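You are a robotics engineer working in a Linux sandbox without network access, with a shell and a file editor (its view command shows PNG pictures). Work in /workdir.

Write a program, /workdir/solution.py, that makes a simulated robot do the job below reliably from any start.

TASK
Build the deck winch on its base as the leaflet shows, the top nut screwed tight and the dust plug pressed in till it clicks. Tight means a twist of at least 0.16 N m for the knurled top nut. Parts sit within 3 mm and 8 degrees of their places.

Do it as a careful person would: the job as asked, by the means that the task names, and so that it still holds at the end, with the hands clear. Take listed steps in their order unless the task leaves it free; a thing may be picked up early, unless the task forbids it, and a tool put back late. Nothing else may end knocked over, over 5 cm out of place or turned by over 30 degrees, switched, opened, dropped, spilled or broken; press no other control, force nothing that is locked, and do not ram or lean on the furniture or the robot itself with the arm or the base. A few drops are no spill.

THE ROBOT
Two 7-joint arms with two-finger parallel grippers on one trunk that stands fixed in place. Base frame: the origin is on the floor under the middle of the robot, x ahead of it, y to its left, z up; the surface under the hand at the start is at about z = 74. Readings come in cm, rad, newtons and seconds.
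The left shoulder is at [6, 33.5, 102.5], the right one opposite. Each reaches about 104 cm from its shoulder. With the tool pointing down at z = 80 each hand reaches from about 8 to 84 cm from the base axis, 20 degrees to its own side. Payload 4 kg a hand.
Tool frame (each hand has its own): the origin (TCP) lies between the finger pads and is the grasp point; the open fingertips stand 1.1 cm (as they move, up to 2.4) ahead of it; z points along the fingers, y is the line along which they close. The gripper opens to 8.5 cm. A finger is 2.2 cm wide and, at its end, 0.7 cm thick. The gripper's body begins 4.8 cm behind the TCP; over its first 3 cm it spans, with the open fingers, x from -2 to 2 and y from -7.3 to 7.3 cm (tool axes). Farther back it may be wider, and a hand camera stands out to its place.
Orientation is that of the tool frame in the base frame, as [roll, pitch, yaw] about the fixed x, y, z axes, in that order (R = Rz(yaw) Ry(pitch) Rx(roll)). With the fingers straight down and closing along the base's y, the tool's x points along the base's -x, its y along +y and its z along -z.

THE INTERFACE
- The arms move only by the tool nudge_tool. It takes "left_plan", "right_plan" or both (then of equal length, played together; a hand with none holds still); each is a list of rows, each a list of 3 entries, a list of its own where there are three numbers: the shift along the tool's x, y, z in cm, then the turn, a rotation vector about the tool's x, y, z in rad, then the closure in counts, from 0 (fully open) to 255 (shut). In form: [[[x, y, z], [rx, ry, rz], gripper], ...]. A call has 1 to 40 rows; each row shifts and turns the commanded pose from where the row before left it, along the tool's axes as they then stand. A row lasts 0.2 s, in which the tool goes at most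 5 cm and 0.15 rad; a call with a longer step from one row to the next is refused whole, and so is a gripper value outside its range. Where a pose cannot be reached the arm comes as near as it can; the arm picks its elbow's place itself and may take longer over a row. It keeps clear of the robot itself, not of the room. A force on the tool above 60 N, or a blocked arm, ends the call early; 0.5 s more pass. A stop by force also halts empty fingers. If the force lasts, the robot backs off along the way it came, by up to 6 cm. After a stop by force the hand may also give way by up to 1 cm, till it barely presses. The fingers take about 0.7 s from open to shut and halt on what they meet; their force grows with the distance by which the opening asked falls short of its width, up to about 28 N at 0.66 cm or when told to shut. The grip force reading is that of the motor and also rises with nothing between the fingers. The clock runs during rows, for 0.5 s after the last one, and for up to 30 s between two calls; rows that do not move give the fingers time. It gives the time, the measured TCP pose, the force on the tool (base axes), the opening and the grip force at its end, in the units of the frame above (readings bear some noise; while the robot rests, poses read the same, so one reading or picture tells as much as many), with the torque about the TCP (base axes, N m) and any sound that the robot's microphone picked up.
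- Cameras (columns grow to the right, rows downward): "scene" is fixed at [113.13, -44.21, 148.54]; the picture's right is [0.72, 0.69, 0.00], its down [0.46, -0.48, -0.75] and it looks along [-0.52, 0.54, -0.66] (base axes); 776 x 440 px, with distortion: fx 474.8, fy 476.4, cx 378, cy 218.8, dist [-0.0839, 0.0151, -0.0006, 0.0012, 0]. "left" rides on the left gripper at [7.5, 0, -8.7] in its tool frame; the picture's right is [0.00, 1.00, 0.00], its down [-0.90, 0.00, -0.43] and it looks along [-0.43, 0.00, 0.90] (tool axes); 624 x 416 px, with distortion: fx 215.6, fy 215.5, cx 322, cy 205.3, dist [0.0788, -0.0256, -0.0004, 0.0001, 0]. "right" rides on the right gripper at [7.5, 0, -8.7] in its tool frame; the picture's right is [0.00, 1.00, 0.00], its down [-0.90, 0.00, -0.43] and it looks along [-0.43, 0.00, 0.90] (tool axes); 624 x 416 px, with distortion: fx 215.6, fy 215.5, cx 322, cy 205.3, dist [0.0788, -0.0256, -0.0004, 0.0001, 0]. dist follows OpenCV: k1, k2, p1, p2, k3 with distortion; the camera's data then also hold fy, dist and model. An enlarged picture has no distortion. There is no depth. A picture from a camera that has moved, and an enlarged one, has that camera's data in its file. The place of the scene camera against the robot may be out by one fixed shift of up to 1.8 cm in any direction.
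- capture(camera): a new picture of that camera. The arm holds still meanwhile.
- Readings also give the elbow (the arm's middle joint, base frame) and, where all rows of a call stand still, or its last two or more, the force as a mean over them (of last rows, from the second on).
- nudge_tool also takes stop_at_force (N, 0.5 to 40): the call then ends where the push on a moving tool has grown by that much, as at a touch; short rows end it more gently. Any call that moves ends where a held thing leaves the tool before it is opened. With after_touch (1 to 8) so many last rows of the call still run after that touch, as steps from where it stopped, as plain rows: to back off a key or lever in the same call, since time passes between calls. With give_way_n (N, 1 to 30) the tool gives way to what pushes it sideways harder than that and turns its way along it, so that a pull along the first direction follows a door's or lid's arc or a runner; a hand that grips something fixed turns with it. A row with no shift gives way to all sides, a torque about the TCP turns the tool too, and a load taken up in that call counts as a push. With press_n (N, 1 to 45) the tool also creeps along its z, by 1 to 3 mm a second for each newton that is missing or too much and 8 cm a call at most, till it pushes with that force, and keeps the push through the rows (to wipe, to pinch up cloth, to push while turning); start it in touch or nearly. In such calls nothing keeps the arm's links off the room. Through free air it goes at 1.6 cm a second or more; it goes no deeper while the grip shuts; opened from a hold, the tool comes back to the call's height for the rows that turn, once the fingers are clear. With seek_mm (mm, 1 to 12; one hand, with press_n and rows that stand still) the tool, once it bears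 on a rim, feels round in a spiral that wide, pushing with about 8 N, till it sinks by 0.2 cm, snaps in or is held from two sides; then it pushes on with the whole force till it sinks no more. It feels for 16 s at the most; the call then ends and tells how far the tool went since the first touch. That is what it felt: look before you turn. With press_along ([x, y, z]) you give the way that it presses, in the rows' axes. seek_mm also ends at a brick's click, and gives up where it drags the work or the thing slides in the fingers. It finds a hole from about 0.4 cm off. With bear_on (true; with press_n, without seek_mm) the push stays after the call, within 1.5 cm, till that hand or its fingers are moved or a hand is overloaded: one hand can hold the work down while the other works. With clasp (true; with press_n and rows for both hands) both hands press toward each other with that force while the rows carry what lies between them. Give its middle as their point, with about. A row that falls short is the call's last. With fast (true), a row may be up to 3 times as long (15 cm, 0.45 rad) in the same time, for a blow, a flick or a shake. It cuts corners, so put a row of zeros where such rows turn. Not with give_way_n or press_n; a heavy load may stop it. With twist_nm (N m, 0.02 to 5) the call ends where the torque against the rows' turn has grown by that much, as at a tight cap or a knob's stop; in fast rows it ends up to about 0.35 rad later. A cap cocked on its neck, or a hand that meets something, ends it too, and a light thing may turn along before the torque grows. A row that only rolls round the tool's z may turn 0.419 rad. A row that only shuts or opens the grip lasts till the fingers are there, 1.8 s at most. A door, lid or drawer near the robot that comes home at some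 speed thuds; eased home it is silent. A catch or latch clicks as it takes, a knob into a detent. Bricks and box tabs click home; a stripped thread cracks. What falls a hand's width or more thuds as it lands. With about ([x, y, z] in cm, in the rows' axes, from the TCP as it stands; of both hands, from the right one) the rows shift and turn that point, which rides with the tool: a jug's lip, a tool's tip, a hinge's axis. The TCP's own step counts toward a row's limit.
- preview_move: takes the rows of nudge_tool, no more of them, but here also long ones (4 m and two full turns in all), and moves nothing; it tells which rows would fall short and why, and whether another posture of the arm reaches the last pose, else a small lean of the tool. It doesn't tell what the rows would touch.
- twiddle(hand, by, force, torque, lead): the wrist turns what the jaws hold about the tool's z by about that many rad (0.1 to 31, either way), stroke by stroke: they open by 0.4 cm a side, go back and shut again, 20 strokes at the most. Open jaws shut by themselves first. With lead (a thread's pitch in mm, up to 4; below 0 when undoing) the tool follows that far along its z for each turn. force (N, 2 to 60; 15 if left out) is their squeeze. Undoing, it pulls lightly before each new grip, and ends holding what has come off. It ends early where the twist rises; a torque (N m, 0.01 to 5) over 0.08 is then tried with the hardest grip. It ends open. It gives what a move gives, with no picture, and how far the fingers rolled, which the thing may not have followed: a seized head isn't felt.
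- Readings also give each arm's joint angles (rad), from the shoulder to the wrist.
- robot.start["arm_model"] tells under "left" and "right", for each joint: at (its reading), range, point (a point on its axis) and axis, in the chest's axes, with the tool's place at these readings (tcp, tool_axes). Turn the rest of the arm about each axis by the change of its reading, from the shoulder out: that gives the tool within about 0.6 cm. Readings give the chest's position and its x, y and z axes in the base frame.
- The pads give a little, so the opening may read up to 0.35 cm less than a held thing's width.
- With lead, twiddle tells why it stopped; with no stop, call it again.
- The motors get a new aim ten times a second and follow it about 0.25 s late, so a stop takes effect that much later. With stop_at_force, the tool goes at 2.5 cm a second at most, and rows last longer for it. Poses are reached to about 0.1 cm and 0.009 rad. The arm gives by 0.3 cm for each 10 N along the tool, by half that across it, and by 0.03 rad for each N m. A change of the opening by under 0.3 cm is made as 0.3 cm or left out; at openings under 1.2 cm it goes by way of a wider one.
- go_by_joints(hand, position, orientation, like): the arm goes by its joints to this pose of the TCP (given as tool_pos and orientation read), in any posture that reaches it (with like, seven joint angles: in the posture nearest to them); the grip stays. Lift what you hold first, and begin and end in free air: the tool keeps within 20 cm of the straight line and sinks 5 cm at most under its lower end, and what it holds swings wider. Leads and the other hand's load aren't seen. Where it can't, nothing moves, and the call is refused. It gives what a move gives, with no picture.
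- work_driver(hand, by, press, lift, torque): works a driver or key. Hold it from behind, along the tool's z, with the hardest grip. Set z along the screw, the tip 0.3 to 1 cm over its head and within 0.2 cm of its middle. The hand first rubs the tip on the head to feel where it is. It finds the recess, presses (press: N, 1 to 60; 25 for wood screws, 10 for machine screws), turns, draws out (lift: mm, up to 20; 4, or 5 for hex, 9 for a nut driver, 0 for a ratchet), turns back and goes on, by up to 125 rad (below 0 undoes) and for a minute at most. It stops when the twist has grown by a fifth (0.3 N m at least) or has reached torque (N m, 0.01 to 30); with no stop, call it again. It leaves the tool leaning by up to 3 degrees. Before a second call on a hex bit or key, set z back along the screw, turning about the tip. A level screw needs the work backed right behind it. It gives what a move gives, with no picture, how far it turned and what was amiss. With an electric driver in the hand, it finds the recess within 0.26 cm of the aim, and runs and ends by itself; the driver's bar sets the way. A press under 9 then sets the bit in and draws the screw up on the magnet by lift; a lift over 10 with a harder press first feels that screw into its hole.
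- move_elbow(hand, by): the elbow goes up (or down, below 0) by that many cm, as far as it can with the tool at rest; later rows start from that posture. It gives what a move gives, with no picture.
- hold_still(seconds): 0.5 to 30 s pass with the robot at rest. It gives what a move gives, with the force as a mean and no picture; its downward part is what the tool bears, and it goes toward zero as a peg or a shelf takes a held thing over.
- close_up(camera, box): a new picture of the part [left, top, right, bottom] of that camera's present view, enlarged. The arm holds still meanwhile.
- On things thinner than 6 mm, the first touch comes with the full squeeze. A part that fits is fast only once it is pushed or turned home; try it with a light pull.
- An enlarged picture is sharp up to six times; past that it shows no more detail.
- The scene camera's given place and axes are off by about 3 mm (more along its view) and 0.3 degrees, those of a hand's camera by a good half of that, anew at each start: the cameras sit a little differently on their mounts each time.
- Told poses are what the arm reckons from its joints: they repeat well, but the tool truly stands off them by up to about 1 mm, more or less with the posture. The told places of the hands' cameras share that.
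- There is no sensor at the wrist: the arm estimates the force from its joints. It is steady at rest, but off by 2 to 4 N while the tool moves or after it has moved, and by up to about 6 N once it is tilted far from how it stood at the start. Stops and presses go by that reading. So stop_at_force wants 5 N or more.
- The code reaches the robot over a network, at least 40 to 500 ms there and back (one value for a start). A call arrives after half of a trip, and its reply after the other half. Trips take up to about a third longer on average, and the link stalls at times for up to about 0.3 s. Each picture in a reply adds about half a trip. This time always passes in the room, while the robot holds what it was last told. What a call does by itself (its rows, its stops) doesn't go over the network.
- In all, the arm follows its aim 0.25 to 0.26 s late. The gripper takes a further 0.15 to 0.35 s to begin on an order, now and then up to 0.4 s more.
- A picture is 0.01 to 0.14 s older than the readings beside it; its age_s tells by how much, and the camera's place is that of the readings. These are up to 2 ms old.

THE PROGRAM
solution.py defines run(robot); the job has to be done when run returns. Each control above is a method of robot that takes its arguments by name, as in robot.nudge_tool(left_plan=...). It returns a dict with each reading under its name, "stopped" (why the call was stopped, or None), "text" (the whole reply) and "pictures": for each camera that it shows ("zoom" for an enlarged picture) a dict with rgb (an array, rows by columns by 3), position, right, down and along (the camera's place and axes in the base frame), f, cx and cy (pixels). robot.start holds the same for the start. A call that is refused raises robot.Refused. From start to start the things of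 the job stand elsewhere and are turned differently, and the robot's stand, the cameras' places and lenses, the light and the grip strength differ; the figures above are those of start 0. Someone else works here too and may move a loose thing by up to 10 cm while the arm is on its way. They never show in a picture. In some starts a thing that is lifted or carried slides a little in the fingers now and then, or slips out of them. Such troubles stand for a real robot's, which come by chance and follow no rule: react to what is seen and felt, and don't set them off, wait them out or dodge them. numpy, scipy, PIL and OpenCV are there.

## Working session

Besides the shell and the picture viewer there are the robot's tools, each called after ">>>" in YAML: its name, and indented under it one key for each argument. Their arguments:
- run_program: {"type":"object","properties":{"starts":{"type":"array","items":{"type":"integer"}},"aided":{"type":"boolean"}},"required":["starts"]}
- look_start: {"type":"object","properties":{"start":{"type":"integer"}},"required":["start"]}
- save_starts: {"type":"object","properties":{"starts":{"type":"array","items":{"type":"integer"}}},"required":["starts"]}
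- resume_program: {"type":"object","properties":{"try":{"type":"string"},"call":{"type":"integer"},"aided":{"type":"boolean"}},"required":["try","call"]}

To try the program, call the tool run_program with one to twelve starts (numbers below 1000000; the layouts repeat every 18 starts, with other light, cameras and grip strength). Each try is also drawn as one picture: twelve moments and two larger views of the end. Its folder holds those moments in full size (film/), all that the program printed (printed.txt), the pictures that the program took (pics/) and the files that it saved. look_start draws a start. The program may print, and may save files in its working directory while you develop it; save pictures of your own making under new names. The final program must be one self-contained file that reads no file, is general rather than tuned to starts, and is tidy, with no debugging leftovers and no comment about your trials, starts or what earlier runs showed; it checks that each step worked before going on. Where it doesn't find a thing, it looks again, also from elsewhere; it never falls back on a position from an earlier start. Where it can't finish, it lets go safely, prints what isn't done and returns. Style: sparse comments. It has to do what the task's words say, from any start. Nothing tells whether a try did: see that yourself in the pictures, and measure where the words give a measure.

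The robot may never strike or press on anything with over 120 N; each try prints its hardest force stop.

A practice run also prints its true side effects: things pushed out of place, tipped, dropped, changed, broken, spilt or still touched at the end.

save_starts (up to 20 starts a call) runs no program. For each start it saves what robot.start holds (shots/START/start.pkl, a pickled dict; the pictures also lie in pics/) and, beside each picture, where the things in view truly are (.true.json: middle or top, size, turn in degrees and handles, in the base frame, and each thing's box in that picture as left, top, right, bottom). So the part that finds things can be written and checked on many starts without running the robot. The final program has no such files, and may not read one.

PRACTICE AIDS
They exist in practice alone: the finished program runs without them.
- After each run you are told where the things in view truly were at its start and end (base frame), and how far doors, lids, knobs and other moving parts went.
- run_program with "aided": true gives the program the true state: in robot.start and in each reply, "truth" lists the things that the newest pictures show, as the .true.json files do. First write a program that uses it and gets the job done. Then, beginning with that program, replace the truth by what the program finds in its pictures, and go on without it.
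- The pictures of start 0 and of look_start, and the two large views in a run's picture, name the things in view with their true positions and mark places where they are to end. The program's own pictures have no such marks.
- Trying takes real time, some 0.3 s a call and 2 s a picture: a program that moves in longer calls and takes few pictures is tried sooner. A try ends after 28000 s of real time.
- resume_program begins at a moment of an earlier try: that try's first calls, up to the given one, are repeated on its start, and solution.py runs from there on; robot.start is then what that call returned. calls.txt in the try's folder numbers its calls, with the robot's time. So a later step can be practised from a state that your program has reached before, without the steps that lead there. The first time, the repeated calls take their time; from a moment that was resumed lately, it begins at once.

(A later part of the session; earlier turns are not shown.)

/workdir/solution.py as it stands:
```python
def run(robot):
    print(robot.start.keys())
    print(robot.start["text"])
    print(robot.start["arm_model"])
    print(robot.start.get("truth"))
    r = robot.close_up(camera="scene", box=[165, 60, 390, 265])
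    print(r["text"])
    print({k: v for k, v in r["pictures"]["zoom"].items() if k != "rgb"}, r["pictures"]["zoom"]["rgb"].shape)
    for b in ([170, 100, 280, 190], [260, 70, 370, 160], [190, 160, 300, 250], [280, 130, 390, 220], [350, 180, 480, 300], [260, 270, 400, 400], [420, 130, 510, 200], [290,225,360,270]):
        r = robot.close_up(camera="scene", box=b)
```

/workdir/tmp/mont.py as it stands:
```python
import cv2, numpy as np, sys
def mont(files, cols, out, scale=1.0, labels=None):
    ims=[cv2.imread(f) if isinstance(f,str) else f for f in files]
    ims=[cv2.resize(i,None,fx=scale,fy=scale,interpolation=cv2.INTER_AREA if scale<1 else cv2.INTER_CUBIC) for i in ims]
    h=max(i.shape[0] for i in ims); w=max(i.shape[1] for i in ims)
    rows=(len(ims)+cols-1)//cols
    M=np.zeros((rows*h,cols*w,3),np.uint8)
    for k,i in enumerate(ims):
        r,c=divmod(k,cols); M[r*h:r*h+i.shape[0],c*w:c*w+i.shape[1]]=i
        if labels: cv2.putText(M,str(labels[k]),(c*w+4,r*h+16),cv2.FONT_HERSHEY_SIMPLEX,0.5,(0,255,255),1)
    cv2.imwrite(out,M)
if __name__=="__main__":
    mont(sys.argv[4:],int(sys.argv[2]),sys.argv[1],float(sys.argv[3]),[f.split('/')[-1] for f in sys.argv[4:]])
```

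View /workdir/tmp/m0.png

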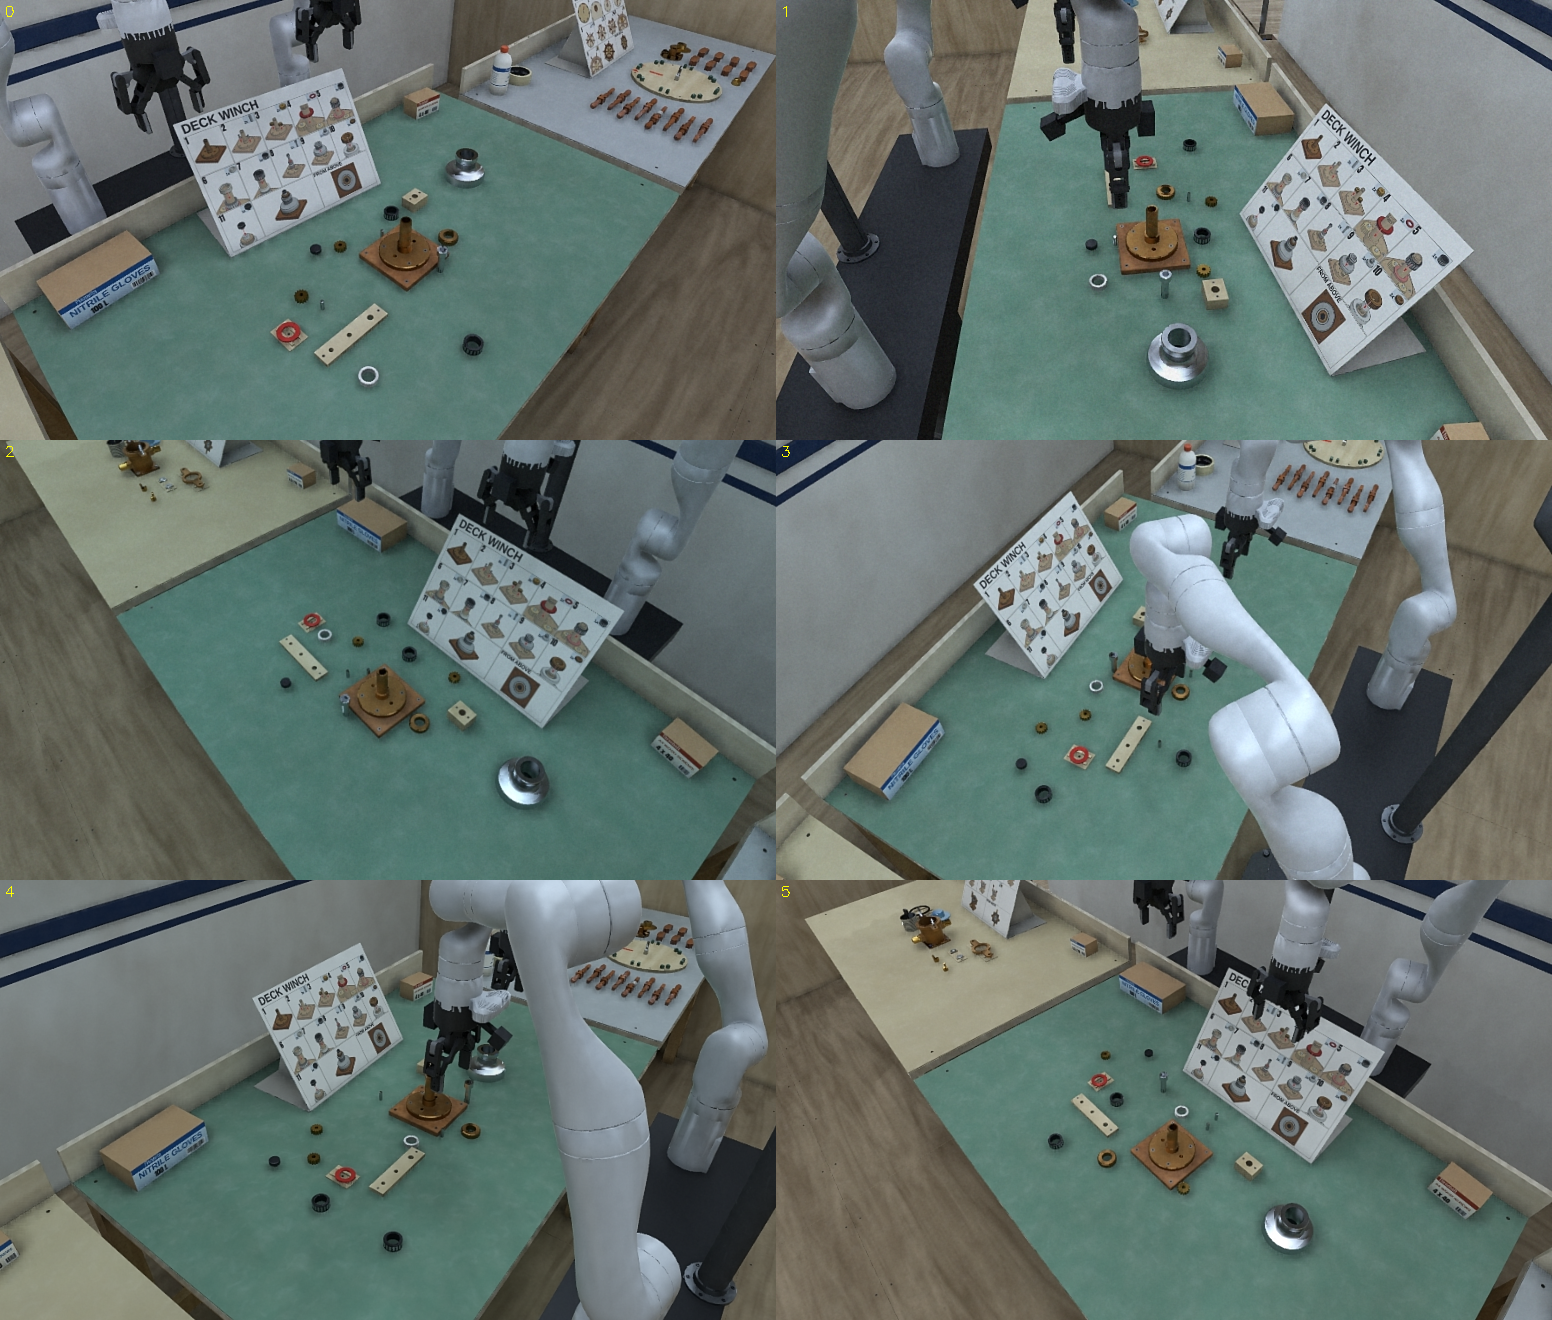

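View /workdir/tmp/m1.png

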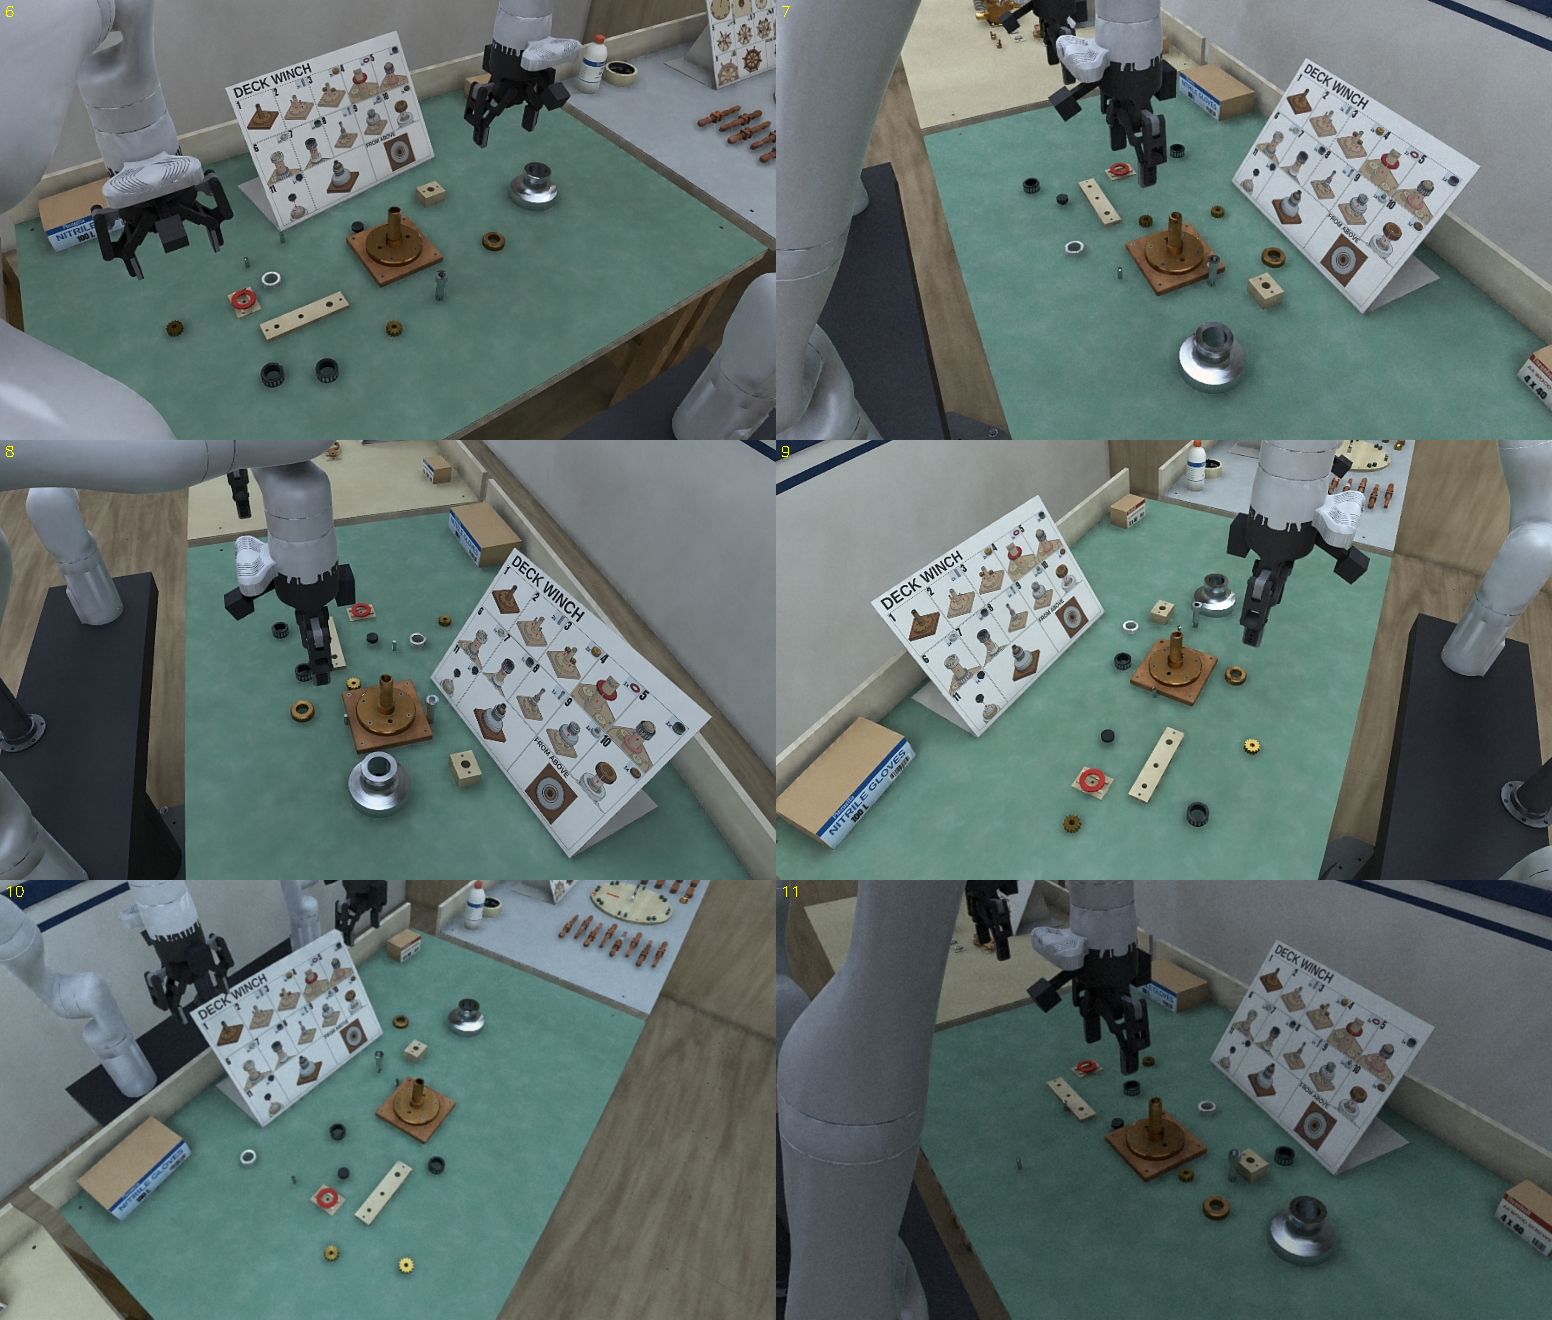

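View /workdir/tmp/m2.png

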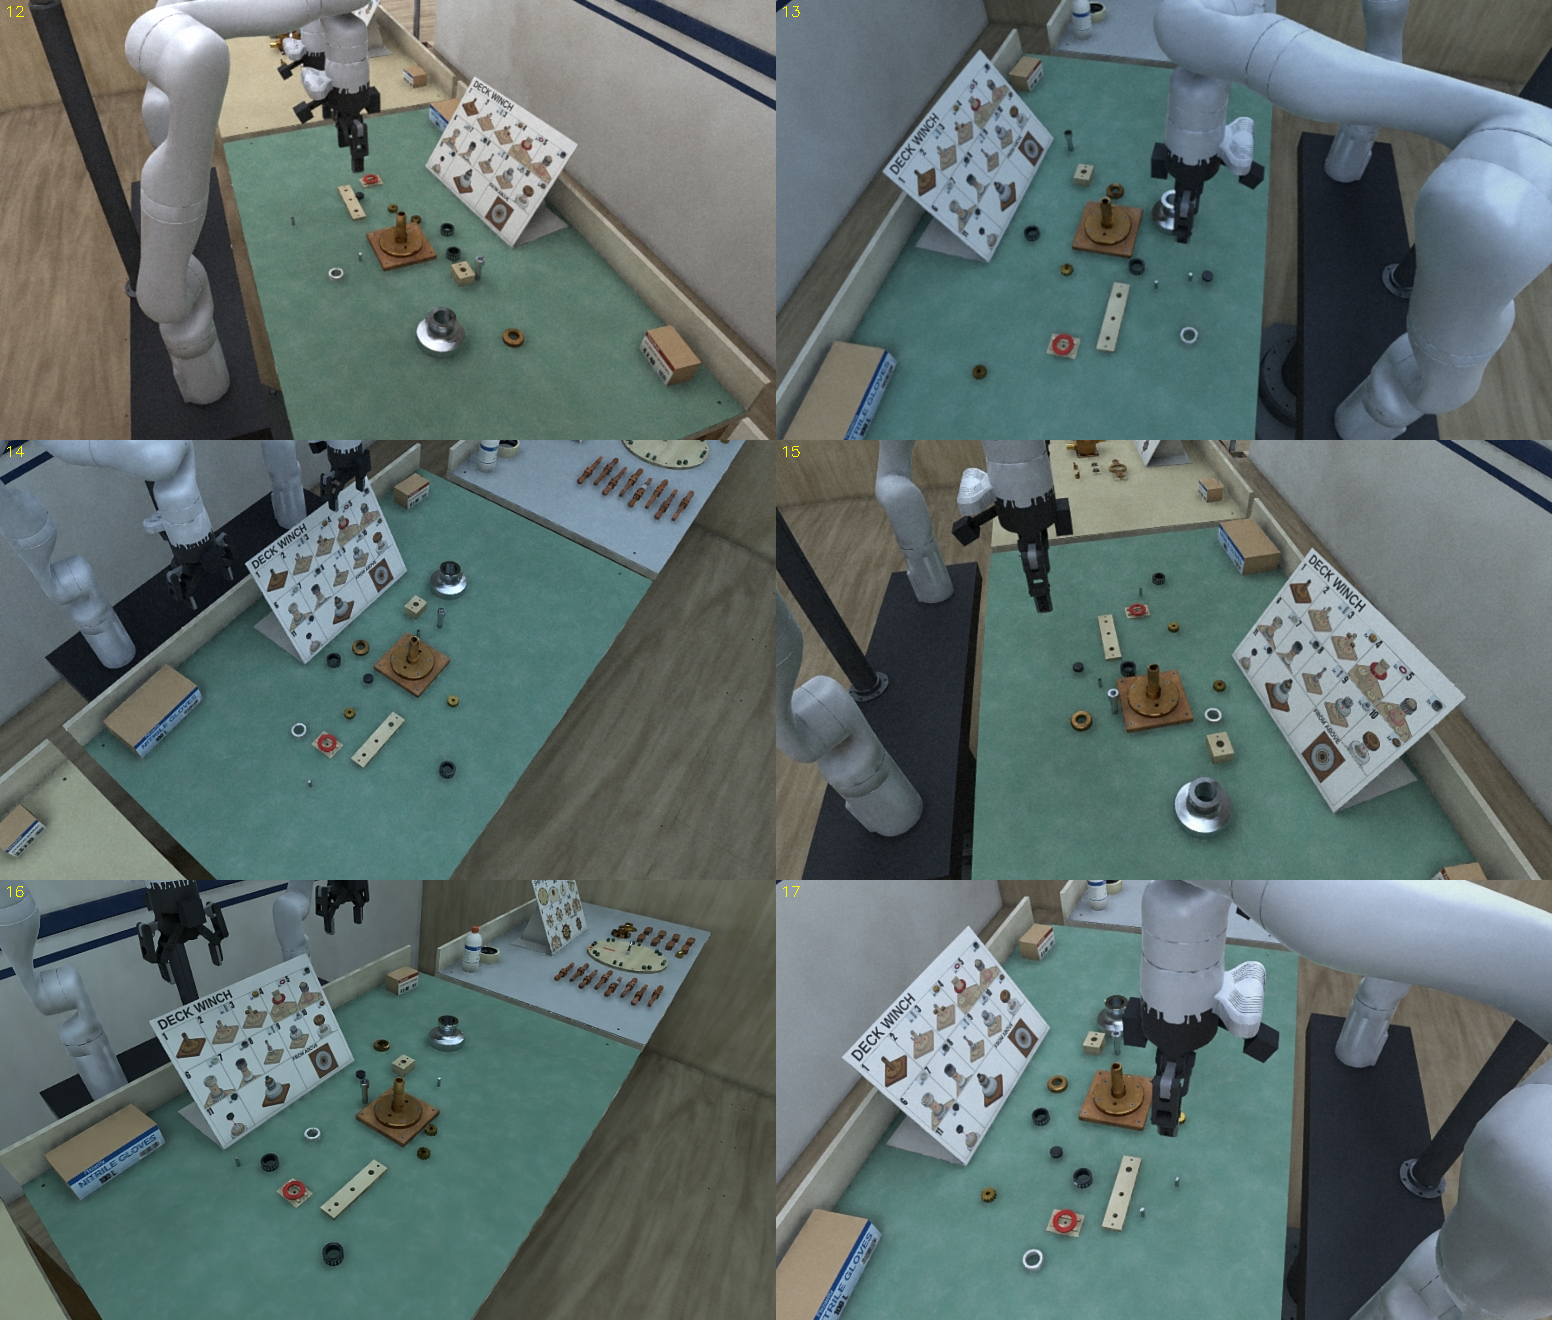

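```bash
cd /workdir; mkdir -p dev
cat > dev/x_base.py <<'EOF'
import math, pickle, time
import numpy as np
from scipy.spatial.transform import Rotation as Rot
np.set_printoptions(precision=3, suppress=True, linewidth=160)
DOWN = np.diag([-1.0, 1.0, -1.0])
def rz(a): return Rot.from_euler("z", a).as_matrix()
def ry(a): return Rot.from_euler("y", a).as_matrix()
def ori(yaw, tilt=0.0):
    return rz(math.radians(yaw)) @ DOWN @ ry(math.radians(tilt))
class Bot:
    def __init__(s, robot):
        s.r = robot; s.last = robot.start; s.grip = {"left": 0, "right": 0}; s.log = []
        s.cmd = {h: s.pose(h) for h in ("left", "right")}
    def pose(s, h):
        return np.array(s.last[h + "_tool_pos"], float), Rot.from_euler("xyz", s.last[h + "_orientation"]).as_matrix()
    def call(s, name, **k):
        r = getattr(s.r, name)(**k)
        if "left_tool_pos" in r: s.last = r
        s.log.append((name, k, {a: b for a, b in r.items() if a != "pictures"}, {c: {a: b for a, b in p.items() if a != "rgb"} for c, p in r.get("pictures", {}).items()}))
        return r
    def rows(s, h, p, R, step=4.0, turn=0.13, frm=None):
        p0, R0 = frm or s.cmd[h]
        p = np.array(p, float)
        rv = Rot.from_matrix(R0.T @ R).as_rotvec()
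        n = max(1, int(math.ceil(max(np.linalg.norm(p - p0) / step, np.linalg.norm(rv) / turn))))
        out = []
        for i in range(n):
            Ri = R0 @ Rot.from_rotvec(rv * i / n).as_matrix()
            out.append([list(map(float, Ri.T @ (p - p0) / n)), list(map(float, rv / n)), s.grip[h]])
        return out
    def go(s, h, p, R, step=4.0, say=True, **k):
        rows = s.rows(h, p, R, step)
        for i in range(0, len(rows), 40):
            r = s.call("nudge_tool", **{h + "_plan": rows[i:i + 40]}, **k)
            if r["stopped"]: break
        s.cmd[h] = (np.array(p, float), R)
        q, Q = s.pose(h)
        if say: print("go", h, np.array(p), "err", q - p, np.degrees(Rot.from_matrix(Q @ R.T).as_rotvec()), "F", r[h + "_contact_force"], "t", r["clock"], r["stopped"], "J", r[h + "_joint angles"])
        if r["stopped"]: s.cmd[h] = (q, Q)
        return r
    def jaw(s, h, g):
        s.grip[h] = g
        r = s.call("nudge_tool", **{h + "_plan": [[[0, 0, 0], [0, 0, 0], g]]})
        print("jaw", h, g, r[h + "_grip_width"], r[h + "_finger_force"], "t", r["clock"], "F", r[h + "_contact_force"])
        return r
    def cam(s, c):
        return s.call("capture", camera=c)["pictures"][c]
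    def zoom(s, c, pt, half, pic=None):
        pic = pic or s.cam(c)
        d = np.array(pt) - pic["position"]; z = d @ pic["along"]
        u, v = d @ pic["right"] / z, d @ pic["down"] / z
        k = pic["dist"]; r2 = u * u + v * v; g = 1 + k[0] * r2 + k[1] * r2 * r2
        U, V = pic["cx"] + pic["f"] * u * g, pic["cy"] + pic["f"] * v * g
        H, W = pic["rgb"].shape[:2]
        hh = half / z * pic["f"]; hw = hh * W / H
        box = [int(max(0, U - hw)), int(max(0, V - hh)), int(min(W, U + hw)), int(min(H, V + hh))]
        return s.call("close_up", camera=c, box=box)["pictures"]["zoom"]
    def save(s):
        pickle.dump(s.log, open("log.pkl", "wb"))
EOF
cat dev/x_base.py - > solution.py <<'EOF'
def run(robot):
    b = Bot(robot)
    print(robot.start["pictures"]["left"].keys())
    r = b.go("left", [62, 13, 100], ori(0))
    print(r["text"]); print(r["pictures"].keys())
    b.cam("left")
    r = b.go("left", [62, 13, 100], ori(0))
    b.go("left", [66, 13, 92], ori(0))
    p = b.cam("left")
    b.zoom("left", [68, 13, 78], 8, p)
    b.zoom("left", [68, 13, 84], 2.5, p)
    b.zoom("left", [68, 13, 76], 4, p)
    b.zoom("scene", [66, 13, 102], 16)
    b.go("left", [66, 13, 92], ori(45))
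    b.zoom("scene", [66, 13, 102], 16)
    b.go("left", [66, 13, 92], ori(135))
    b.zoom("scene", [66, 13, 102], 16)
    p = b.cam("left")
    b.zoom("left", [68, 13, 78], 8, p)
    for g in (30, 60, 100, 140, 180, 220, 240, 255, 0):
        b.jaw("left", g)
    rows = b.rows("left", [92, 3.6, 85], ori(160, -20))
    r = robot.preview_move(left_plan=rows)
    print(r)
    b.save()
EOF
```

```text
(no output)
```

>>> run_program:
  starts: [0]

```text
start 0: the program ran to its end; ended at 22 s after 28 calls; force stops 0; side effects: none; picture: runs/003_start0/film.png
truly, at the start (base frame, cm): gear pin middle [60.4, 13.0, 75.2], turned 134.0 degrees; winch gear middle [56.1, 4.2, 74.6], turned 3.0 degrees; roller bearing middle [92.2, 3.6, 74.9], turned 159.0 degrees; gear pin middle [65.9, -9.6, 75.2], turned -78.0 degrees; winch gear middle [60.9, -10.7, 74.6], turned 66.0 degrees; roller bearing middle [56.8, 20.1, 74.9], turned -126.0 degrees; thrust washer middle [66.0, -18.0, 75.0], turned 90.0 degrees; bearing spacer middle [82.9, -14.0, 74.6], turned 80.0 degrees; winch drum middle [59.7, 45.2, 77.5], turned -123.0 degrees; drive shaft middle [76.1, 14.3, 77.2], turned 97.0 degrees; knurled top nut middle [71.4, 23.0, 74.7], turned 117.0 degrees; dust plug middle [53.4, -0.5, 74.9], turned -100.0 degrees; winch leaflet middle [34.4, 7.4, 87.3], turned 83.0 degrees; glove box middle [29.0, -38.0, 77.0], turned 93.0 degrees
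truly, at the end (base frame, cm): gear pin middle [60.4, 13.0, 75.2], turned 134.0 degrees; winch gear middle [56.1, 4.2, 74.6], turned 3.0 degrees; roller bearing middle [92.2, 3.6, 74.9], turned 159.0 degrees; gear pin middle [65.9, -9.6, 75.2], turned -78.0 degrees; winch gear middle [60.9, -10.7, 74.6], turned 66.0 degrees; roller bearing middle [56.8, 20.1, 74.9], turned -126.0 degrees; thrust washer middle [66.0, -18.0, 75.0], turned 90.0 degrees; bearing spacer middle [82.9, -14.0, 74.6], turned 80.0 degrees; winch drum middle [59.7, 45.2, 77.5], turned -123.0 degrees; drive shaft middle [76.1, 14.3, 77.2], turned 97.0 degrees; knurled top nut middle [71.4, 23.0, 74.7], turned 117.0 degrees; dust plug middle [53.4, -0.5, 74.9], turned -100.0 degrees; winch leaflet middle [34.4, 7.4, 87.3], turned 83.0 degrees; glove box middle [29.0, -38.0, 77.0], turned 93.0 degrees
osition', 'right', 'down', 'along', 'f', 'cx', 'cy', 'fy', 'dist', 'model', 'age_s', 'rgb'])
go left [ 62  13 100] err [ 0.   -0.05  0.06] [-0.034  0.115  0.023] F [-1.9, 1.2, -0.2] t 1.8 None J [0.185, 0.768, -0.387, 0.909, 0.265, 1.506, 2.655]
clock: 1.8
left_tool_pos: [62.0, 12.95, 100.06]
left_orientation: [-3.141, -0.002, 3.142]
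left_contact_force: [-1.9, 1.2, -0.2]
left_torque: [-0.28, -0.16, -0.04]
left_grip_width: 8.53
left_finger_force: 0.0
left_joint angles: [0.185, 0.768, -0.387, 0.909, 0.265, 1.506, 2.655]
left_elbow: [34.7, 28.2, 132.9]
right_tool_pos: [42.34, -17.93, 110.85]
right_orientation: [3.141, 0.002, -3.141]
right_contact_force: [0.1, -0.4, 0.9]
right_torque: [0.04, -0.05, -0.06]
right_grip_width: 8.53
right_finger_force: 0.0
right_joint angles: [-0.225, 0.281, -0.836, 1.424, 0.208, 1.525, 2.541]
right_elbow: [16.71, -36.19, 143.01]
left joints allow a turn about the tool's z of: [0.524, -6.283]
chest position: [0.0, -0.0, 102.48]
chest axes: [[1.0, 0.0, 0.0001], [0.0, 1.0, 0.0], [-0.0001, 0.0, 1.0]]
dict_keys([])
go left [ 62  13 100] err [-0.04 -0.01  0.02] [-0.034 -0.     0.023] F [-3.0, 0.3, 0.2] t 2.7 None J [0.183, 0.764, -0.389, 0.918, 0.265, 1.501, 2.653]
go left [66 13 92] err [ 0.01 -0.03  0.04] [-0.034 -0.     0.023] F [-1.9, 0.7, -0.7] t 3.9 None J [0.182, 0.913, -0.372, 0.878, 0.297, 1.395, 2.672]
go left [66 13 92] err [ 0.01 -0.04  0.02] [0.017 0.017 0.011] F [-1.3, 2.3, 0.1] t 6.6 None J [0.237, 0.895, -0.218, 0.883, 0.173, 1.379, 1.948]
go left [66 13 92] err [-0.02 -0.05 -0.01] [0.016 0.146 0.023] F [1.0, 1.5, -0.3] t 10.1 None J [0.37, 0.881, 0.127, 0.89, -0.101, 1.377, 0.517]
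jaw left 30 7.52 0.2 t 11.8 F [-1.3, 1.0, -0.7]
jaw left 60 6.52 0.0 t 12.9 F [-1.1, 1.1, -0.5]
jaw left 100 5.26 0.1 t 14.3 F [-1.2, 1.0, -0.8]
jaw left 140 3.85 0.0 t 15.5 F [-1.0, 1.0, -0.8]
jaw left 180 2.52 0.1 t 16.7 F [-1.1, 1.0, -0.8]
jaw left 220 1.12 0.0 t 18.0 F [-1.1, 1.1, -0.7]
jaw left 240 0.43 0.1 t 19.2 F [-1.2, 1.0, -0.7]
jaw left 255 0.0 22.0 t 20.4 F [-1.1, 1.1, -0.6]
jaw left 0 8.53 0.2 t 22.2 F [-1.4, 0.9, -0.8]
{'stopped': None, 'text': 'left hand would fall short: row 2, 3, 4, 5, 6, 7, 8 (row 2: joint 4 at its end (1 is at the shoulder); short by 1.3 cm and 0.017 rad; no clear posture reaches the last pose from here)', 'left hand would fall short': 'row 2, 3, 4, 5, 6, 7, 8 (row 2: joint 4 at its end (1 is at the shoulder); short by 1.3 cm and 0.017 rad; no clear posture reaches the last pose from here)', 'pictures': {}}
```

```bash
cd /workdir; ls runs/003_start0 runs/003_start0/pics | grep -v json | tr '\n' ' '; cd runs/003_start0/pics; python3 ../../../tmp/mont.py ../../../tmp/a.png 2 1.0 $(ls *.png | sed -n 5,8p);  python3 ../../../tmp/mont.py ../../../tmp/b.png 2 1.0 $(ls *.png | sed -n '10p;12p;14p;16p'); cat 004_zoom.json
```

```text
runs/003_start0: calls.txt film film.png log.pkl pics printed.txt solution.py  runs/003_start0/pics: 000_left.png 000_right.png 000_scene.png 002_left.png 005_left.png 006_zoom.png 007_zoom.png 008_zoom.png 009_scene.png 010_zoom.png 012_scene.png 013_zoom.png 015_scene.png 016_zoom.png 017_left.png 018_zoom.png cat: 004_zoom.json: No such file or directory
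```

View /workdir/tmp/a.png

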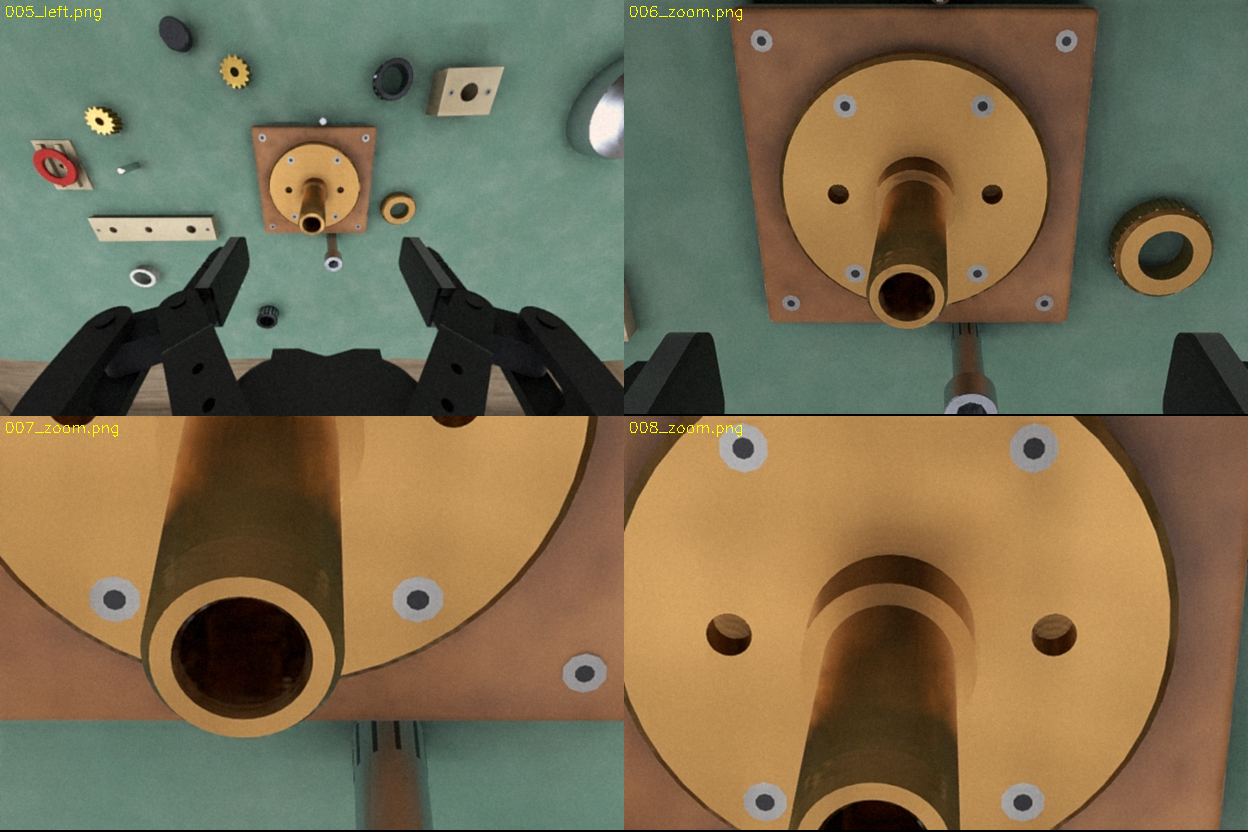

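View /workdir/tmp/b.png

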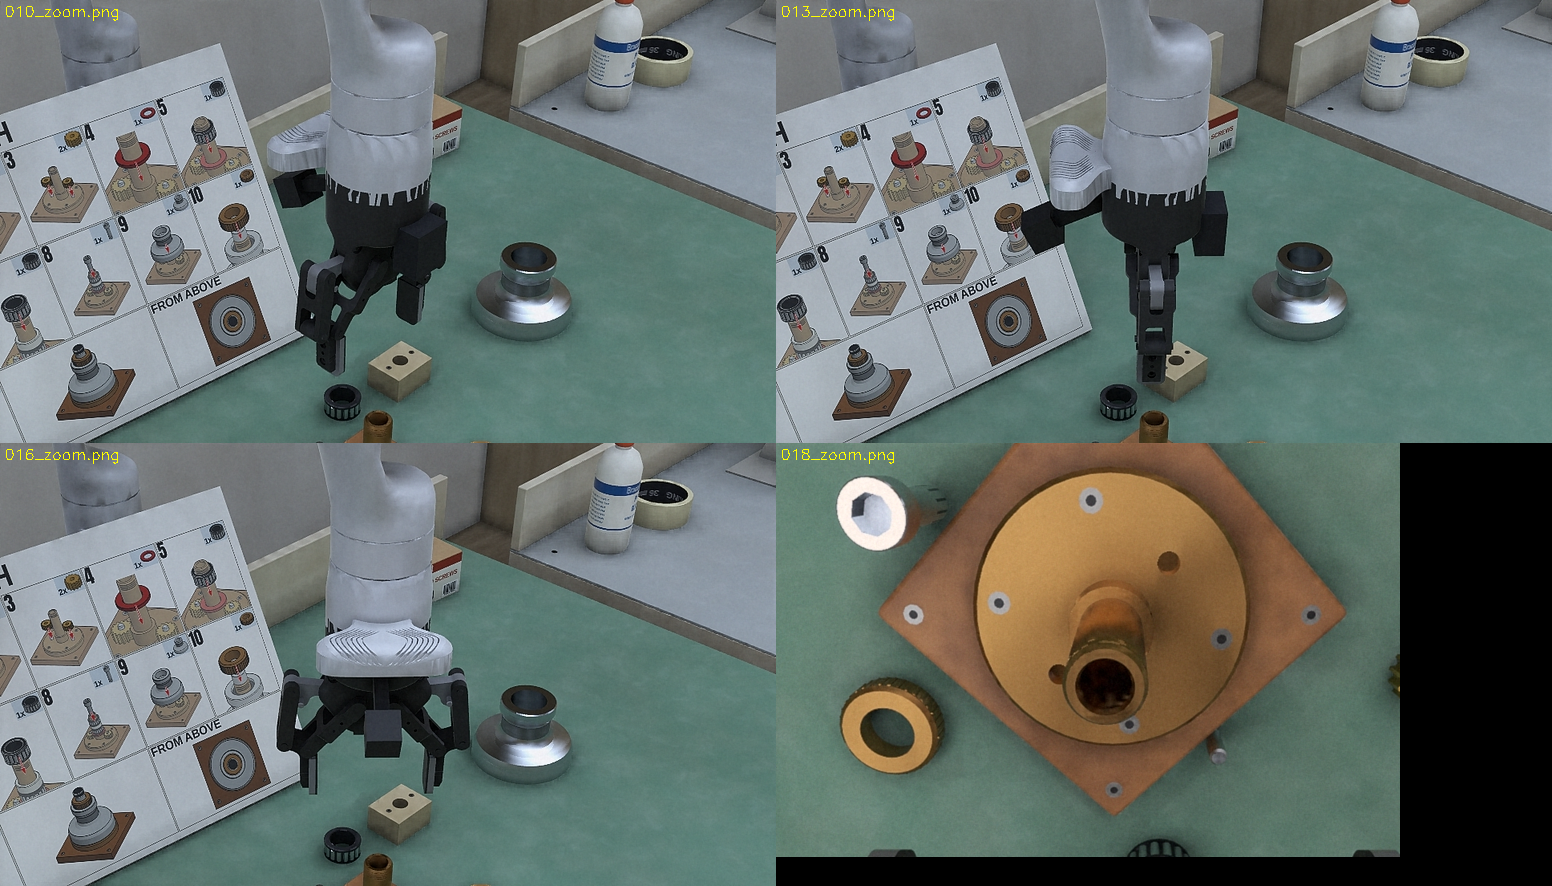

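```bash
cd /workdir; cat dev/x_base.py - > solution.py <<'EOF'
def run(robot):
    b = Bot(robot)
    L = "left"
    def shots(h, items):
        p = b.cam(h)
        for name, pt, half in items:
            b.zoom(h, pt, half, p)
            print("PIC", len(b.log), name)
    b.go(L, [62, 13, 104], ori(0))
    b.go(L, [68, 13, 104], ori(0))
    b.go(L, [66, 16, 90], ori(90))
    shots(L, [("base", [68, 13, 77], 7), ("post", [68, 13, 83], 2.5)])
    b.go(L, [68, 26, 90], ori(90))
    shots(L, [("base", [68, 13, 77], 7),("nut", [71.4, 23, 75], 3), ("shaft", [76.1, 14.3, 78], 4)])
    b.go(L, [68, 30, 80], ori(90))
    shots(L, [("drum", [59.7, 45.2, 77], 7)])
    b.go(L, [68, 30, 90], ori(90))
    b.go(L, [68, 27, 90], ori(270-360))
    b.go(L, [68, 27, 79], ori(270-360))
    shots(L, [("base", [68, 13, 78], 8), ("post", [68, 13, 82], 3), ("low", [68, 13, 77], 3), ("nut", [71.4, 23, 75], 2.5), ("shaft", [76.1, 14.3, 77.5], 4), ("bearing", [56.8, 20.1, 75], 2.5), ("pin", [60.4, 13, 75.3], 2.5)])
    b.save()
EOF
sed -i 's/    b.go(L, \[68, 27, 90\], ori(270-360))/    b.go(L, [68, 27, 90], ori(180)); b.go(L, [68, 27, 90], ori(270))/' solution.py
```

```text
(no output)
```

>>> run_program:
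  starts: [0]

```text
start 0: the program crashed; ended at 19 s after 21 calls; force stops 0; side effects: none; picture: runs/004_start0/film.png
truly, at the start (base frame, cm): gear pin middle [60.4, 13.0, 75.2], turned 134.0 degrees; winch gear middle [56.1, 4.2, 74.6], turned 3.0 degrees; roller bearing middle [92.2, 3.6, 74.9], turned 159.0 degrees; gear pin middle [65.9, -9.6, 75.2], turned -78.0 degrees; winch gear middle [60.9, -10.7, 74.6], turned 66.0 degrees; roller bearing middle [56.8, 20.1, 74.9], turned -126.0 degrees; thrust washer middle [66.0, -18.0, 75.0], turned 90.0 degrees; bearing spacer middle [82.9, -14.0, 74.6], turned 80.0 degrees; winch drum middle [59.7, 45.2, 77.5], turned -123.0 degrees; drive shaft middle [76.1, 14.3, 77.2], turned 97.0 degrees; knurled top nut middle [71.4, 23.0, 74.7], turned 117.0 degrees; dust plug middle [53.4, -0.5, 74.9], turned -100.0 degrees; winch leaflet middle [34.4, 7.4, 87.3], turned 83.0 degrees; glove box middle [29.0, -38.0, 77.0], turned 93.0 degrees
truly, at the end (base frame, cm): gear pin middle [60.4, 13.0, 75.2], turned 134.0 degrees; winch gear middle [56.1, 4.2, 74.6], turned 3.0 degrees; roller bearing middle [92.2, 3.6, 74.9], turned 159.0 degrees; gear pin middle [65.9, -9.6, 75.2], turned -78.0 degrees; winch gear middle [60.9, -10.7, 74.6], turned 66.0 degrees; roller bearing middle [56.8, 20.1, 74.9], turned -126.0 degrees; thrust washer middle [66.0, -18.0, 75.0], turned 90.0 degrees; bearing spacer middle [82.9, -14.0, 74.6], turned 80.0 degrees; winch drum middle [59.7, 45.2, 77.5], turned -123.0 degrees; drive shaft middle [76.1, 14.3, 77.2], turned 97.0 degrees; knurled top nut middle [71.4, 23.0, 74.7], turned 117.0 degrees; dust plug middle [53.4, -0.5, 74.9], turned -100.0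 degrees; winch leaflet middle [34.4, 7.4, 87.3], turned 83.0 degrees; glove box middle [29.0, -38.0, 77.0], turned 93.0 degrees
.8] t 3.0 None J [0.267, 1.007, -0.347, 0.267, 0.307, 1.881, 2.78]
go left [66 16 90] err [ 0.02 -0.03 -0.04] [ 0.     0.091 -0.069] F [-1.0, 1.0, -0.4] t 6.2 None J [0.229, 0.878, -0.112, 0.974, 0.089, 1.295, 1.25]
PIC 5 base
PIC 6 post
go left [68 26 90] err [-0.02 -0.05 -0.09] [-0.171  0.206 -0.298] F [-2.0, -0.2, -0.5] t 7.7 None J [0.058, 0.878, -0.122, 0.974, 0.094, 1.297, 1.414]
PIC 9 base
PIC 10 nut
PIC 11 shaft
go left [68 30 80] err [ 0.04  0.04 -0.04] [ 0.     0.091 -0.298] F [-2.0, 2.0, -1.2] t 9.6 None J [0.002, 0.976, -0.096, 1.107, 0.091, 1.066, 1.475]
PIC 14 drum
go left [68 30 90] err [ 0.04 -0.04 -0.02] [ 0.     0.034 -0.298] F [0.0, 0.5, -1.0] t 11.0 None J [0.0, 0.869, -0.11, 0.991, 0.087, 1.286, 1.48]
go left [68 27 90] err [ 0.05 -0.1  -0.01] [ 0.023 -0.115  0.   ] F [-0.8, 0.3, 0.4] t 14.2 None J [0.192, 0.869, 0.227, 0.991, -0.18, 1.297, 0.005]
go left [68 27 90] err [ 0.04  0.02 -0.1 ] [-0.001 -0.32  -0.275] F [-1.2, 3.2, -0.8] t 17.3 None J [0.333, 0.902, 0.574, 1.011, -0.454, 1.335, -1.407]
go left [68 27 79] err [ 0.    0.   -0.12] [ 0.     0.206 -0.275] F [-1.8, -0.2, -0.1] t 18.5 None J [0.339, 1.031, 0.555, 1.122, -0.525, 1.124, -1.349]
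PIC 20 base
Traceback (most recent call last):
  File "solution.py", line 79, in run
    shots(L, [("base", [68, 13, 78], 8), ("post", [68, 13, 82], 3), ("low", [68, 13, 77], 3), ("nut", [71.4, 23, 75], 2.5), ("shaft", [76.1, 14.3, 77.5], 4), ("bearing", [56.8, 20.1, 75], 2.5), ("pin", [60.4, 13, 75.3], 2.5)])
    ~~~~~^^^^^^^^^^^^^^^^^^^^^^^^^^^^^^^^^^^^^^^^^^^^^^^^^^^^^^^^^^^^^^^^^^^^^^^^^^^^^^^^^^^^^^^^^^^^^^^^^^^^^^^^^^^^^^^^^^^^^^^^^^^^^^^^^^^^^^^^^^^^^^^^^^^^^^^^^^^^^^^^^^^^^^^^^^^^^^^^^^^^^^^^^^^^^^^^^^^^^^^^^^^^^^^^^^^^^^^^^
  File "solution.py", line 66, in shots
    b.zoom(h, pt, half, p)
    ~~~~~~^^^^^^^^^^^^^^^^
  File "solution.py", line 57, in zoom
    return s.call("close_up", camera=c, box=box)["pictures"]["zoom"]
           ~~~~~~^^^^^^^^^^^^^^^^^^^^^^^^^^^^^^^
  File "solution.py", line 17, in call
    r = getattr(s.r, name)(**k)
Refused: 431 is not a number from 0 to 416
```

```bash
cd /workdir; cat runs/004_start0/printed.txt | cut -c1-200
```

```text
go left [ 62  13 104] err [-0.04 -0.07 -0.02] [-0.034  0.115  0.023] F [-1.9, 1.2, -0.3] t 1.8 None J [0.201, 0.763, -0.389, 0.792, 0.265, 1.627, 2.669]
go left [ 68  13 104] err [ 0.05 -0.01 -0.01] [-0.034 -0.     0.023] F [-1.5, 0.8, 0.8] t 3.0 None J [0.267, 1.007, -0.347, 0.267, 0.307, 1.881, 2.78]
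go left [66 16 90] err [ 0.02 -0.03 -0.04] [ 0.     0.091 -0.069] F [-1.0, 1.0, -0.4] t 6.2 None J [0.229, 0.878, -0.112, 0.974, 0.089, 1.295, 1.25]
PIC 5 base
PIC 6 post
go left [68 26 90] err [-0.02 -0.05 -0.09] [-0.171  0.206 -0.298] F [-2.0, -0.2, -0.5] t 7.7 None J [0.058, 0.878, -0.122, 0.974, 0.094, 1.297, 1.414]
PIC 9 base
PIC 10 nut
PIC 11 shaft
go left [68 30 80] err [ 0.04  0.04 -0.04] [ 0.     0.091 -0.298] F [-2.0, 2.0, -1.2] t 9.6 None J [0.002, 0.976, -0.096, 1.107, 0.091, 1.066, 1.475]
PIC 14 drum
go left [68 30 90] err [ 0.04 -0.04 -0.02] [ 0.     0.034 -0.298] F [0.0, 0.5, -1.0] t 11.0 None J [0.0, 0.869, -0.11, 0.991, 0.087, 1.286, 1.48]
go left [68 27 90] err [ 0.05 -0.1  -0.01] [ 0.023 -0.115  0.   ] F [-0.8, 0.3, 0.4] t 14.2 None J [0.192, 0.869, 0.227, 0.991, -0.18, 1.297, 0.005]
go left [68 27 90] err [ 0.04  0.02 -0.1 ] [-0.001 -0.32  -0.275] F [-1.2, 3.2, -0.8] t 17.3 None J [0.333, 0.902, 0.574, 1.011, -0.454, 1.335, -1.407]
go left [68 27 79] err [ 0.    0.   -0.12] [ 0.     0.206 -0.275] F [-1.8, -0.2, -0.1] t 18.5 None J [0.339, 1.031, 0.555, 1.122, -0.525, 1.124, -1.349]
PIC 20 base
Traceback (most recent call last):
  File "solution.py", line 79, in run
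    shots(L, [("base", [68, 13, 78], 8), ("post", [68, 13, 82], 3), ("low", [68, 13, 77], 3), ("nut", [71.4, 23, 75], 2.5), ("shaft", [76.1, 14.3, 77.5], 4), ("bearing", [56.8, 20.1, 75], 2.5), ("pin"
    ~~~~~^^^^^^^^^^^^^^^^^^^^^^^^^^^^^^^^^^^^^^^^^^^^^^^^^^^^^^^^^^^^^^^^^^^^^^^^^^^^^^^^^^^^^^^^^^^^^^^^^^^^^^^^^^^^^^^^^^^^^^^^^^^^^^^^^^^^^^^^^^^^^^^^^^^^^^^^^^^^^^^^^^^^^^^^^^^^^^^^^^^^^^^^^^^^^^^
  File "solution.py", line 66, in shots
    b.zoom(h, pt, half, p)
    ~~~~~~^^^^^^^^^^^^^^^^
  File "solution.py", line 57, in zoom
    return s.call("close_up", camera=c, box=box)["pictures"]["zoom"]
           ~~~~~~^^^^^^^^^^^^^^^^^^^^^^^^^^^^^^^
  File "solution.py", line 17, in call
    r = getattr(s.r, name)(**k)
Refused: 431 is not a number from 0 to 416
```

```bash
cd /workdir; python3 - <<'EOF'
s=open('dev/x_base.py').read()
s=s.replace("        return s.call(\"close_up\"","        if box[0] >= box[2] - 4 or box[1] >= box[3] - 4: print('out of view'); return None\n        return s.call(\"close_up\"")
s=s.replace("p0, R0 = frm or s.cmd[h]","p0, R0 = frm or (s.pose(h) if s.meas else s.cmd[h])").replace("s.log = []","s.log = []; s.meas = True")
open('dev/x_base.py','w').write(s)
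EOF
cat dev/x_base.py - > solution.py <<'EOF'
def run(robot):
    b = Bot(robot)
    L = "left"
    def shots(h, items):
        p = b.cam(h)
        for name, pt, half in items:
            b.zoom(h, pt, half, p)
            print("PIC", len(b.log), name)
    def rel(d, rv=(0,0,0), n=1, still=0):
        p0, R0 = b.pose(L)
        r = b.call("nudge_tool", left_plan=[[list(d), list(rv), 0]] * n + [[[0,0,0],[0,0,0],0]] * still)
        p, R = b.pose(L)
        print("rel", d, rv, n, still, "->", R0.T @ (p - p0), Rot.from_matrix(R0.T @ R).as_rotvec(), p, r["clock"])
    b.go(L, [62, 20, 104], ori(0))
    b.go(L, [66, 27, 95], ori(130))
    for i in range(3): rel((0, 0, 0))
    for i in range(5): rel((0.02, 0, 0))
    for i in range(3): rel((-0.05, 0, 0))
    for i in range(3): rel((0, 0.1, 0))
    for i in range(2): rel((0, -0.1, 0), still=3)
    for i in range(3): rel((0, 0, 0), (0.003, 0, 0))
    rel((3, 0, 0), n=3); rel((0, 0, 0)); rel((-3, 0, 0), n=3); rel((0, 0, 0)); rel((0, 0, 0))
    r = b.call("hold_still", seconds=1); print(b.pose(L)[0])
    b.go(L, [68, 27, 95], ori(270))
    b.go(L, [68, 25, 84], ori(270))
    shots(L, [("base", [68, 13, 78], 8), ("post", [68, 13, 82], 3), ("low", [68, 13, 77], 3), ("nut", [71.4, 23, 75], 2.5), ("shaft", [76.1, 14.3, 77.5], 4), ("bearing", [56.8, 20.1, 75], 2.5), ("pin", [60.4, 13, 75.3], 2.5)])
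    b.go(L, [62, 30, 84], ori(270))
    b.go(L, [62, 30, 78], ori(270, 25))
    shots(L, [("base", [68, 13, 78], 8), ("post", [68, 13, 82], 3), ("low", [68, 13, 77], 3), ("nut", [71.4, 23, 75], 2.5), ("shaft", [76.1, 14.3, 77.5], 4), ("bearing", [56.8, 20.1, 75], 2.5), ("pin", [60.4, 13, 75.3], 2.5)])
    b.save()
EOF
sed -i 's/b.go(L, \[62, 30, 84\], ori(270))/b.go(L, [66, 29, 84], ori(270))/; s/b.go(L, \[62, 30, 78\], ori(270, 25))/b.go(L, [68, 29, 81], ori(270, 35))/' solution.py
python3 - <<'EOF'
import numpy as np
from scipy.spatial.transform import Rotation as Rot
exec(open('/workdir/dev/x_base.py').read())
print(ori(270,35)@np.array([7.5,0,-8.7]), ori(270,35)[:,2], ori(0,35)[:,2])
EOF
```

```text
[ 0.     1.154 11.428] [ 0.     0.574 -0.819] [-0.574  0.    -0.819]
```

```bash
cd /workdir; sed -i 's/b.go(L, \[66, 29, 84\], ori(270))/b.go(L, [69, 24, 84], ori(270, -35))/; s/b.go(L, \[68, 29, 81\], ori(270, 35))/b.go(L, [69, 20, 79.5], ori(270, -35))/' solution.py; sed -i 's/\[69, 20, 79.5\]/[69, 22, 79.5]/' solution.py
```

```text
(no output)
```

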